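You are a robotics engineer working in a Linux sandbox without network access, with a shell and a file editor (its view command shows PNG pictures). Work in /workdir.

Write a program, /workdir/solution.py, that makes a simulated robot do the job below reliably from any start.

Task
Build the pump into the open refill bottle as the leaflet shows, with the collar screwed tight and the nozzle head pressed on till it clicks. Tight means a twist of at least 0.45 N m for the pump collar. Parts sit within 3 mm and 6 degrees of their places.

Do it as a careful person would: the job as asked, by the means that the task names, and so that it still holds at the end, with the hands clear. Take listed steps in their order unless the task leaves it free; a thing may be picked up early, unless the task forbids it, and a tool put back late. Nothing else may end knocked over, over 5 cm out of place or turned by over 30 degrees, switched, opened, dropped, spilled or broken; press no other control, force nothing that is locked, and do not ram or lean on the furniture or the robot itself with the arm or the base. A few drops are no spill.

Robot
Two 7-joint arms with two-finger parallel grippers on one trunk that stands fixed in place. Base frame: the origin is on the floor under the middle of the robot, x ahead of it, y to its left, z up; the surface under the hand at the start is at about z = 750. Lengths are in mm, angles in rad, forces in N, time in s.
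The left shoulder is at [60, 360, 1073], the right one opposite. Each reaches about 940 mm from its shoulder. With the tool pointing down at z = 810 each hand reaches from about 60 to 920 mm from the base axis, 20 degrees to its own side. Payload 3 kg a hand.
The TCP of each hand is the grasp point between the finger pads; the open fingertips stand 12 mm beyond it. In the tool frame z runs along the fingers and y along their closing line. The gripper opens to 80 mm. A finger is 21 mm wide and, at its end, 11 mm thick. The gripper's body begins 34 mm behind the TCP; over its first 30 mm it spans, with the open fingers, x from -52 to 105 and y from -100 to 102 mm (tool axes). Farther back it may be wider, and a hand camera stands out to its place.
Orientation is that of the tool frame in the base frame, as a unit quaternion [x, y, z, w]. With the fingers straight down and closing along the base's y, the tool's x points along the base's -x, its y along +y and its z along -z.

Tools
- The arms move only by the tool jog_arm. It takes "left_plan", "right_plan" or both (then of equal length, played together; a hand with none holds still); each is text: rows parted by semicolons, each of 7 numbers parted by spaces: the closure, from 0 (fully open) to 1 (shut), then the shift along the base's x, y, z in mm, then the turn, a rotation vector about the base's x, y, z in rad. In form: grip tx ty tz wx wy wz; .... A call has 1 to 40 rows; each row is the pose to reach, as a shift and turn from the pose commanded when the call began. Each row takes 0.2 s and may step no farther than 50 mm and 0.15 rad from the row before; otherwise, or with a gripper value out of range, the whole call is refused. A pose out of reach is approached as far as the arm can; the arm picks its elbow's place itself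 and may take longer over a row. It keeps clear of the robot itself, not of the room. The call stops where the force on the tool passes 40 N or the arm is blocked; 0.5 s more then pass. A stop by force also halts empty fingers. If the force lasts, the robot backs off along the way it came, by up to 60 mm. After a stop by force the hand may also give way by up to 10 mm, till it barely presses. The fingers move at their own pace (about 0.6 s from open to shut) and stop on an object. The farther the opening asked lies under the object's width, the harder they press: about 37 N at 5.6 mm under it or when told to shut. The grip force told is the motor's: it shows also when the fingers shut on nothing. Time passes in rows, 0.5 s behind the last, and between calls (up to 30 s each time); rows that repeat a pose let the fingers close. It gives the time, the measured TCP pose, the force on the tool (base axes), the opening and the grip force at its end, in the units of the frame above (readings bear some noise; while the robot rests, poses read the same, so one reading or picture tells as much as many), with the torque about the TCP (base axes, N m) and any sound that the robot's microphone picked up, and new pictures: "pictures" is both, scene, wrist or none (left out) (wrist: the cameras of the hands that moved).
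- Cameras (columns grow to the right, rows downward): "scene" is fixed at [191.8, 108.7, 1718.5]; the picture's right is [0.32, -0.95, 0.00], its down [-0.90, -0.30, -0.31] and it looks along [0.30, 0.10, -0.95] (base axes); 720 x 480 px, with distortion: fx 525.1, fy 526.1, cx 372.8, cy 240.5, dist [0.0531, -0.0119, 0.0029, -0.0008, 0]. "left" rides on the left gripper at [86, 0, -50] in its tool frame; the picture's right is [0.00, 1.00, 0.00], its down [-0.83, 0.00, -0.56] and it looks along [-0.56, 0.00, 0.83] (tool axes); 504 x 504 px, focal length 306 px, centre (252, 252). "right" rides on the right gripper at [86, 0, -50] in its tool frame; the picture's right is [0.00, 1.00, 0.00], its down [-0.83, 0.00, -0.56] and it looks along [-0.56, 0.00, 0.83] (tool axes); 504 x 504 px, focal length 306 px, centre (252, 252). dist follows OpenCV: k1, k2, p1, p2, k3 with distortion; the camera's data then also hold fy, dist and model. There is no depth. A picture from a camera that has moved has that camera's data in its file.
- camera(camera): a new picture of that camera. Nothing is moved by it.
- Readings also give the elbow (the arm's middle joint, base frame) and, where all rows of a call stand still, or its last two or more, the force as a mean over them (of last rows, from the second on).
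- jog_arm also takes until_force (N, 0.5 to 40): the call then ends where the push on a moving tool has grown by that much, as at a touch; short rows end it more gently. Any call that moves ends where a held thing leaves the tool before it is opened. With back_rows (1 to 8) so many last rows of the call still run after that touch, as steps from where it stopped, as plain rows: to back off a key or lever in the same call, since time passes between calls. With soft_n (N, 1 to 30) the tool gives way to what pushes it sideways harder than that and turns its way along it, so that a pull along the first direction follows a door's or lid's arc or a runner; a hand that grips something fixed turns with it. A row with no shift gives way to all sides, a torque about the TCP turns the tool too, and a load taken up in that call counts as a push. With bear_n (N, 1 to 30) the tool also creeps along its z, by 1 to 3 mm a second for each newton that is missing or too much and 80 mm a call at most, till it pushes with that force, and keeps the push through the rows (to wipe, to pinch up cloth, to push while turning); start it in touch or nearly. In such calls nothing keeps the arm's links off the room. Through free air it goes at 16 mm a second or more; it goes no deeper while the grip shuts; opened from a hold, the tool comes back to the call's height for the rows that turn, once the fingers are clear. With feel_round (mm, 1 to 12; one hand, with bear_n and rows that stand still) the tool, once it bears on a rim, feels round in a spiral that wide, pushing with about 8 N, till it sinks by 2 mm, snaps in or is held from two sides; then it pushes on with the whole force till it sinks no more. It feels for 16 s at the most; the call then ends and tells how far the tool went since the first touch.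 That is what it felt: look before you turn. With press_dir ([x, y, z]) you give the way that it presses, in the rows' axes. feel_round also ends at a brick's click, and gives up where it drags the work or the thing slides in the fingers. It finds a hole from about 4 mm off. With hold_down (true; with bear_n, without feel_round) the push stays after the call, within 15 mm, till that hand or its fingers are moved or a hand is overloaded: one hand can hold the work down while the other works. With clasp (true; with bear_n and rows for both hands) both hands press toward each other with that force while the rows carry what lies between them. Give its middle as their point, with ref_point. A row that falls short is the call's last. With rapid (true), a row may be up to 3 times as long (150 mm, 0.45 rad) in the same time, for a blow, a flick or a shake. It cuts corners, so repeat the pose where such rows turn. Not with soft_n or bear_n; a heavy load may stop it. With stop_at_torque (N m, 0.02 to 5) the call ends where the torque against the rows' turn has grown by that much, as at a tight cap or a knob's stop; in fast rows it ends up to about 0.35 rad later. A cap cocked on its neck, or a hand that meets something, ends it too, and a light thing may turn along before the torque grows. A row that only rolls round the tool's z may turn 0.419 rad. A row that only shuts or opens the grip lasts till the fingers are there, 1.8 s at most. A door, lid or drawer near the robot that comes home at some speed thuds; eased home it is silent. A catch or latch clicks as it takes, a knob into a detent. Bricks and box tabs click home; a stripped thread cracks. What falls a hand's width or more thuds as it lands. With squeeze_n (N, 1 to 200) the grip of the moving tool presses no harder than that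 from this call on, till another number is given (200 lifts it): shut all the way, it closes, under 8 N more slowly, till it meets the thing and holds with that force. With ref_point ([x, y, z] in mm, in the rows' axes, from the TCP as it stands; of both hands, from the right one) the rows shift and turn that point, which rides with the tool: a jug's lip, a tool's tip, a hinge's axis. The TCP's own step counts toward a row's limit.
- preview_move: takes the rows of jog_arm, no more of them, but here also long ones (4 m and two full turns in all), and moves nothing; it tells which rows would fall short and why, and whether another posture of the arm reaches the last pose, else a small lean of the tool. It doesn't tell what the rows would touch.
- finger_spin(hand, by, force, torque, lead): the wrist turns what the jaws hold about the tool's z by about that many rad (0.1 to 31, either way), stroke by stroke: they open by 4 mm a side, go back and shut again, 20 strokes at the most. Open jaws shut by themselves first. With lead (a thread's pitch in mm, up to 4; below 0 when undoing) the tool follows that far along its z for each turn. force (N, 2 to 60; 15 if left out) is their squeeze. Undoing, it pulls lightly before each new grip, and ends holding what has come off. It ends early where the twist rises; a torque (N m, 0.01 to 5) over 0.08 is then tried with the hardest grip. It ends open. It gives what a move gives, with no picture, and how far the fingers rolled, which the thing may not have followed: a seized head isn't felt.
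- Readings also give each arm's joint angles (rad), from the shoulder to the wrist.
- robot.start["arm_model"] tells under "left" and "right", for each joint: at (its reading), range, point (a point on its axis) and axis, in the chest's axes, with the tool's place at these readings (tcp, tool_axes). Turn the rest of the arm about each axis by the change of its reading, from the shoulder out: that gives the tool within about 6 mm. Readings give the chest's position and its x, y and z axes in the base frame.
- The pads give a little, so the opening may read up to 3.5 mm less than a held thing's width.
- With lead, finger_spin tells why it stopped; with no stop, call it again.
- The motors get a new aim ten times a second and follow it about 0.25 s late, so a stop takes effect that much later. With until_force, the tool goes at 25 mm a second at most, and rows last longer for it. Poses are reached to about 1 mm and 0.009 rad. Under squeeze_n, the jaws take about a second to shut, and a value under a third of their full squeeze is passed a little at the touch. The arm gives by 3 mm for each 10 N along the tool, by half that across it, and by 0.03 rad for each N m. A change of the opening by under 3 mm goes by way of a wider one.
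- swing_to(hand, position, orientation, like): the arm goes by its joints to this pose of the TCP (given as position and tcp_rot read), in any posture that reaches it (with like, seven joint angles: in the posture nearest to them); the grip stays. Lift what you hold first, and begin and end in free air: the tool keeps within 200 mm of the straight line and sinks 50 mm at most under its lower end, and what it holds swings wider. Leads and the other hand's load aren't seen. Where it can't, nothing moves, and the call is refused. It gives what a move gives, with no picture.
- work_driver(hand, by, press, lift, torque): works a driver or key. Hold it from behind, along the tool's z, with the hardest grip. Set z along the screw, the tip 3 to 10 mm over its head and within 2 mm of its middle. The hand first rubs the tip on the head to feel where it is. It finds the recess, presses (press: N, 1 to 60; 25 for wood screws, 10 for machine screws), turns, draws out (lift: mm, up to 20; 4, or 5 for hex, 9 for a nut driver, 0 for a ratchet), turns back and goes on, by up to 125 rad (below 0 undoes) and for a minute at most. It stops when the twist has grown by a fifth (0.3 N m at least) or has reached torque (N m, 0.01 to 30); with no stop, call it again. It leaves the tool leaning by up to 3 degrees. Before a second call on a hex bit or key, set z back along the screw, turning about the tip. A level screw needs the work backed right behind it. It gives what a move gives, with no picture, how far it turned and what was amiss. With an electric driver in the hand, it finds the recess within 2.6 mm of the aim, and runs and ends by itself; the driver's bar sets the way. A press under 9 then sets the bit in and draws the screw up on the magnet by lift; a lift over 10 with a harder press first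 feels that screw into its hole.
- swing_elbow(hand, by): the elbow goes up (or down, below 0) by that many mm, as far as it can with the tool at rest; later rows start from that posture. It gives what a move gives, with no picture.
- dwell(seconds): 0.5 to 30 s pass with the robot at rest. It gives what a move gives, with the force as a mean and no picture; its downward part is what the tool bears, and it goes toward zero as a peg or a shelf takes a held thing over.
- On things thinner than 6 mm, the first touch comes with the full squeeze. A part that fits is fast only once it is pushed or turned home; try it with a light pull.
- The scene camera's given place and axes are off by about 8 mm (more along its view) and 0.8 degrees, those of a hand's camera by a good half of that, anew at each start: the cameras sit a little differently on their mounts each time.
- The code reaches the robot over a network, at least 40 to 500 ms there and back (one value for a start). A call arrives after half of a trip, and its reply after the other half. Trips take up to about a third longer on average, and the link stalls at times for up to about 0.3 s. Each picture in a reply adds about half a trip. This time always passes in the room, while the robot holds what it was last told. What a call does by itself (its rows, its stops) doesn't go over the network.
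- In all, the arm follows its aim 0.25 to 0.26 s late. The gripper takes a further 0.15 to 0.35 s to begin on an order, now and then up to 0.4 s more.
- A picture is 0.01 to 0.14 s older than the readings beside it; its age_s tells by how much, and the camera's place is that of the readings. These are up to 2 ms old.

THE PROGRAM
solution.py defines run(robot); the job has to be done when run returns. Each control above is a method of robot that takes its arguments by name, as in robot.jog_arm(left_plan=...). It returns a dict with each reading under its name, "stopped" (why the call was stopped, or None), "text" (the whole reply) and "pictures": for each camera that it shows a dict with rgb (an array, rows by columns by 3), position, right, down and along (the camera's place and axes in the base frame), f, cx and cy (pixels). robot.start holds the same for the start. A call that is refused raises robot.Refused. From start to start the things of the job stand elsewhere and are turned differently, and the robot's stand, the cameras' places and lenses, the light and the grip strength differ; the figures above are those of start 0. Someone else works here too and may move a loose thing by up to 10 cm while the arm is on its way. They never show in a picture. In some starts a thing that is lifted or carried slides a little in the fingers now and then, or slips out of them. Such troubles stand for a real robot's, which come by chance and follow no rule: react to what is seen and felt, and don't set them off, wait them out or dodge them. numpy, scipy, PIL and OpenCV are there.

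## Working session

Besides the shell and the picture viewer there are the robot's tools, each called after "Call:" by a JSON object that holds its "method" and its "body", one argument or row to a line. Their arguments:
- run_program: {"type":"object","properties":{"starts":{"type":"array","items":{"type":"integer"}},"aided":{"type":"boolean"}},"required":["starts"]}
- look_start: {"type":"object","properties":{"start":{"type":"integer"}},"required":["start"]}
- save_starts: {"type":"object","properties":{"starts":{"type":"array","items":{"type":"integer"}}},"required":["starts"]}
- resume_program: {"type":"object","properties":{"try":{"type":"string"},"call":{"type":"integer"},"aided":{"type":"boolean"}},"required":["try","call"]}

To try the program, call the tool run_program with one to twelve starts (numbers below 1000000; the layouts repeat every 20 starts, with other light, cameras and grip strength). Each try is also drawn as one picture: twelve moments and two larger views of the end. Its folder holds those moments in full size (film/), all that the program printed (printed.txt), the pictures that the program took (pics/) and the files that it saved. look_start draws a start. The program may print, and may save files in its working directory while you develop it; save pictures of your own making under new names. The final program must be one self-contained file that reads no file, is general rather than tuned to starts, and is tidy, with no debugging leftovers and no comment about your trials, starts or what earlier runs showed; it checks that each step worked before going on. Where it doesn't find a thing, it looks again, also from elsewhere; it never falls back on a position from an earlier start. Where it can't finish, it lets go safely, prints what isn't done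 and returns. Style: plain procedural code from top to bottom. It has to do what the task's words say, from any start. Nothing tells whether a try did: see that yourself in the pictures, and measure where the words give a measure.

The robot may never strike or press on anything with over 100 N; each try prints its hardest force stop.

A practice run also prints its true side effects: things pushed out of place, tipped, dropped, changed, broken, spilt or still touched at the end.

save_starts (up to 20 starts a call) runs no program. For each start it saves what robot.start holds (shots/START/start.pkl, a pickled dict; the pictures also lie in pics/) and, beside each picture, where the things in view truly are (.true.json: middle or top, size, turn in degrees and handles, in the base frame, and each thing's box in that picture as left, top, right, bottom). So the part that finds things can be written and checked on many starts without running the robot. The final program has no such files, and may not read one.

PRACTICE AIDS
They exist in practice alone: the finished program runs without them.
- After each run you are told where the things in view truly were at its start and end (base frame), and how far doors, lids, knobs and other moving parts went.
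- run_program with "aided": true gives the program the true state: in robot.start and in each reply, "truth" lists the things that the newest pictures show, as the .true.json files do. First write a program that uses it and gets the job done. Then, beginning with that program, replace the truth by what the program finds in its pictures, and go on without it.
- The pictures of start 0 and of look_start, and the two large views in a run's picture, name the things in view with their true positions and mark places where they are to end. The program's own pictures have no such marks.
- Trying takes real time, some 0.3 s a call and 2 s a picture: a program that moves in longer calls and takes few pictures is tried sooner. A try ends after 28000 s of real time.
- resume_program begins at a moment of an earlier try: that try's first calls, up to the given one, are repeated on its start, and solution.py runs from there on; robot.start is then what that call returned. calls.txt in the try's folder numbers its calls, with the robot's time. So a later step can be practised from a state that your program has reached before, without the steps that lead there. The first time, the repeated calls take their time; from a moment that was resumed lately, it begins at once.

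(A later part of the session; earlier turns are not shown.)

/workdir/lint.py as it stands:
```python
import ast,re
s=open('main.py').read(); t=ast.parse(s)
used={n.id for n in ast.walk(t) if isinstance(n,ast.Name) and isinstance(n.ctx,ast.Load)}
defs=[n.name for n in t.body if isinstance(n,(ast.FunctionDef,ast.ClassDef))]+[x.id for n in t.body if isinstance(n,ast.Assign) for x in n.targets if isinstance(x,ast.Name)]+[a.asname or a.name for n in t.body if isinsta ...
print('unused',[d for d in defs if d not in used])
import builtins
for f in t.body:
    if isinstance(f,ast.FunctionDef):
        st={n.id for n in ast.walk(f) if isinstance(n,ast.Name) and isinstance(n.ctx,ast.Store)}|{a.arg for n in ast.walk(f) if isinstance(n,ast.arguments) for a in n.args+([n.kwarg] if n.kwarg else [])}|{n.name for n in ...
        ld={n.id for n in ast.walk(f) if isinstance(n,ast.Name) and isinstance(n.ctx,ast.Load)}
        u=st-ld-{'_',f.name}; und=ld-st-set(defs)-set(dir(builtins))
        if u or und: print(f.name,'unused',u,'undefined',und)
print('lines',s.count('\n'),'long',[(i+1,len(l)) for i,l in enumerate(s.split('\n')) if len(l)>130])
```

```bash
cd /workdir; echo; python lint.py; grep -n "open(\|truth\|pickle\|np.load\|imread\|print(" solution.py; for d in runs/030_* runs/034_*; do cmp -s $d/solution.py solution.py || echo "differs $d"; done; wc -c runs/03[04]_*/printed.txt | tail -1
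```

```text
unused []
lines 1476 long []
1470:        print(f"Not done: {', '.join(to_do)}; {trouble}")
1476:        print(f"The hands are not parked: {refusal}")
0 total
```

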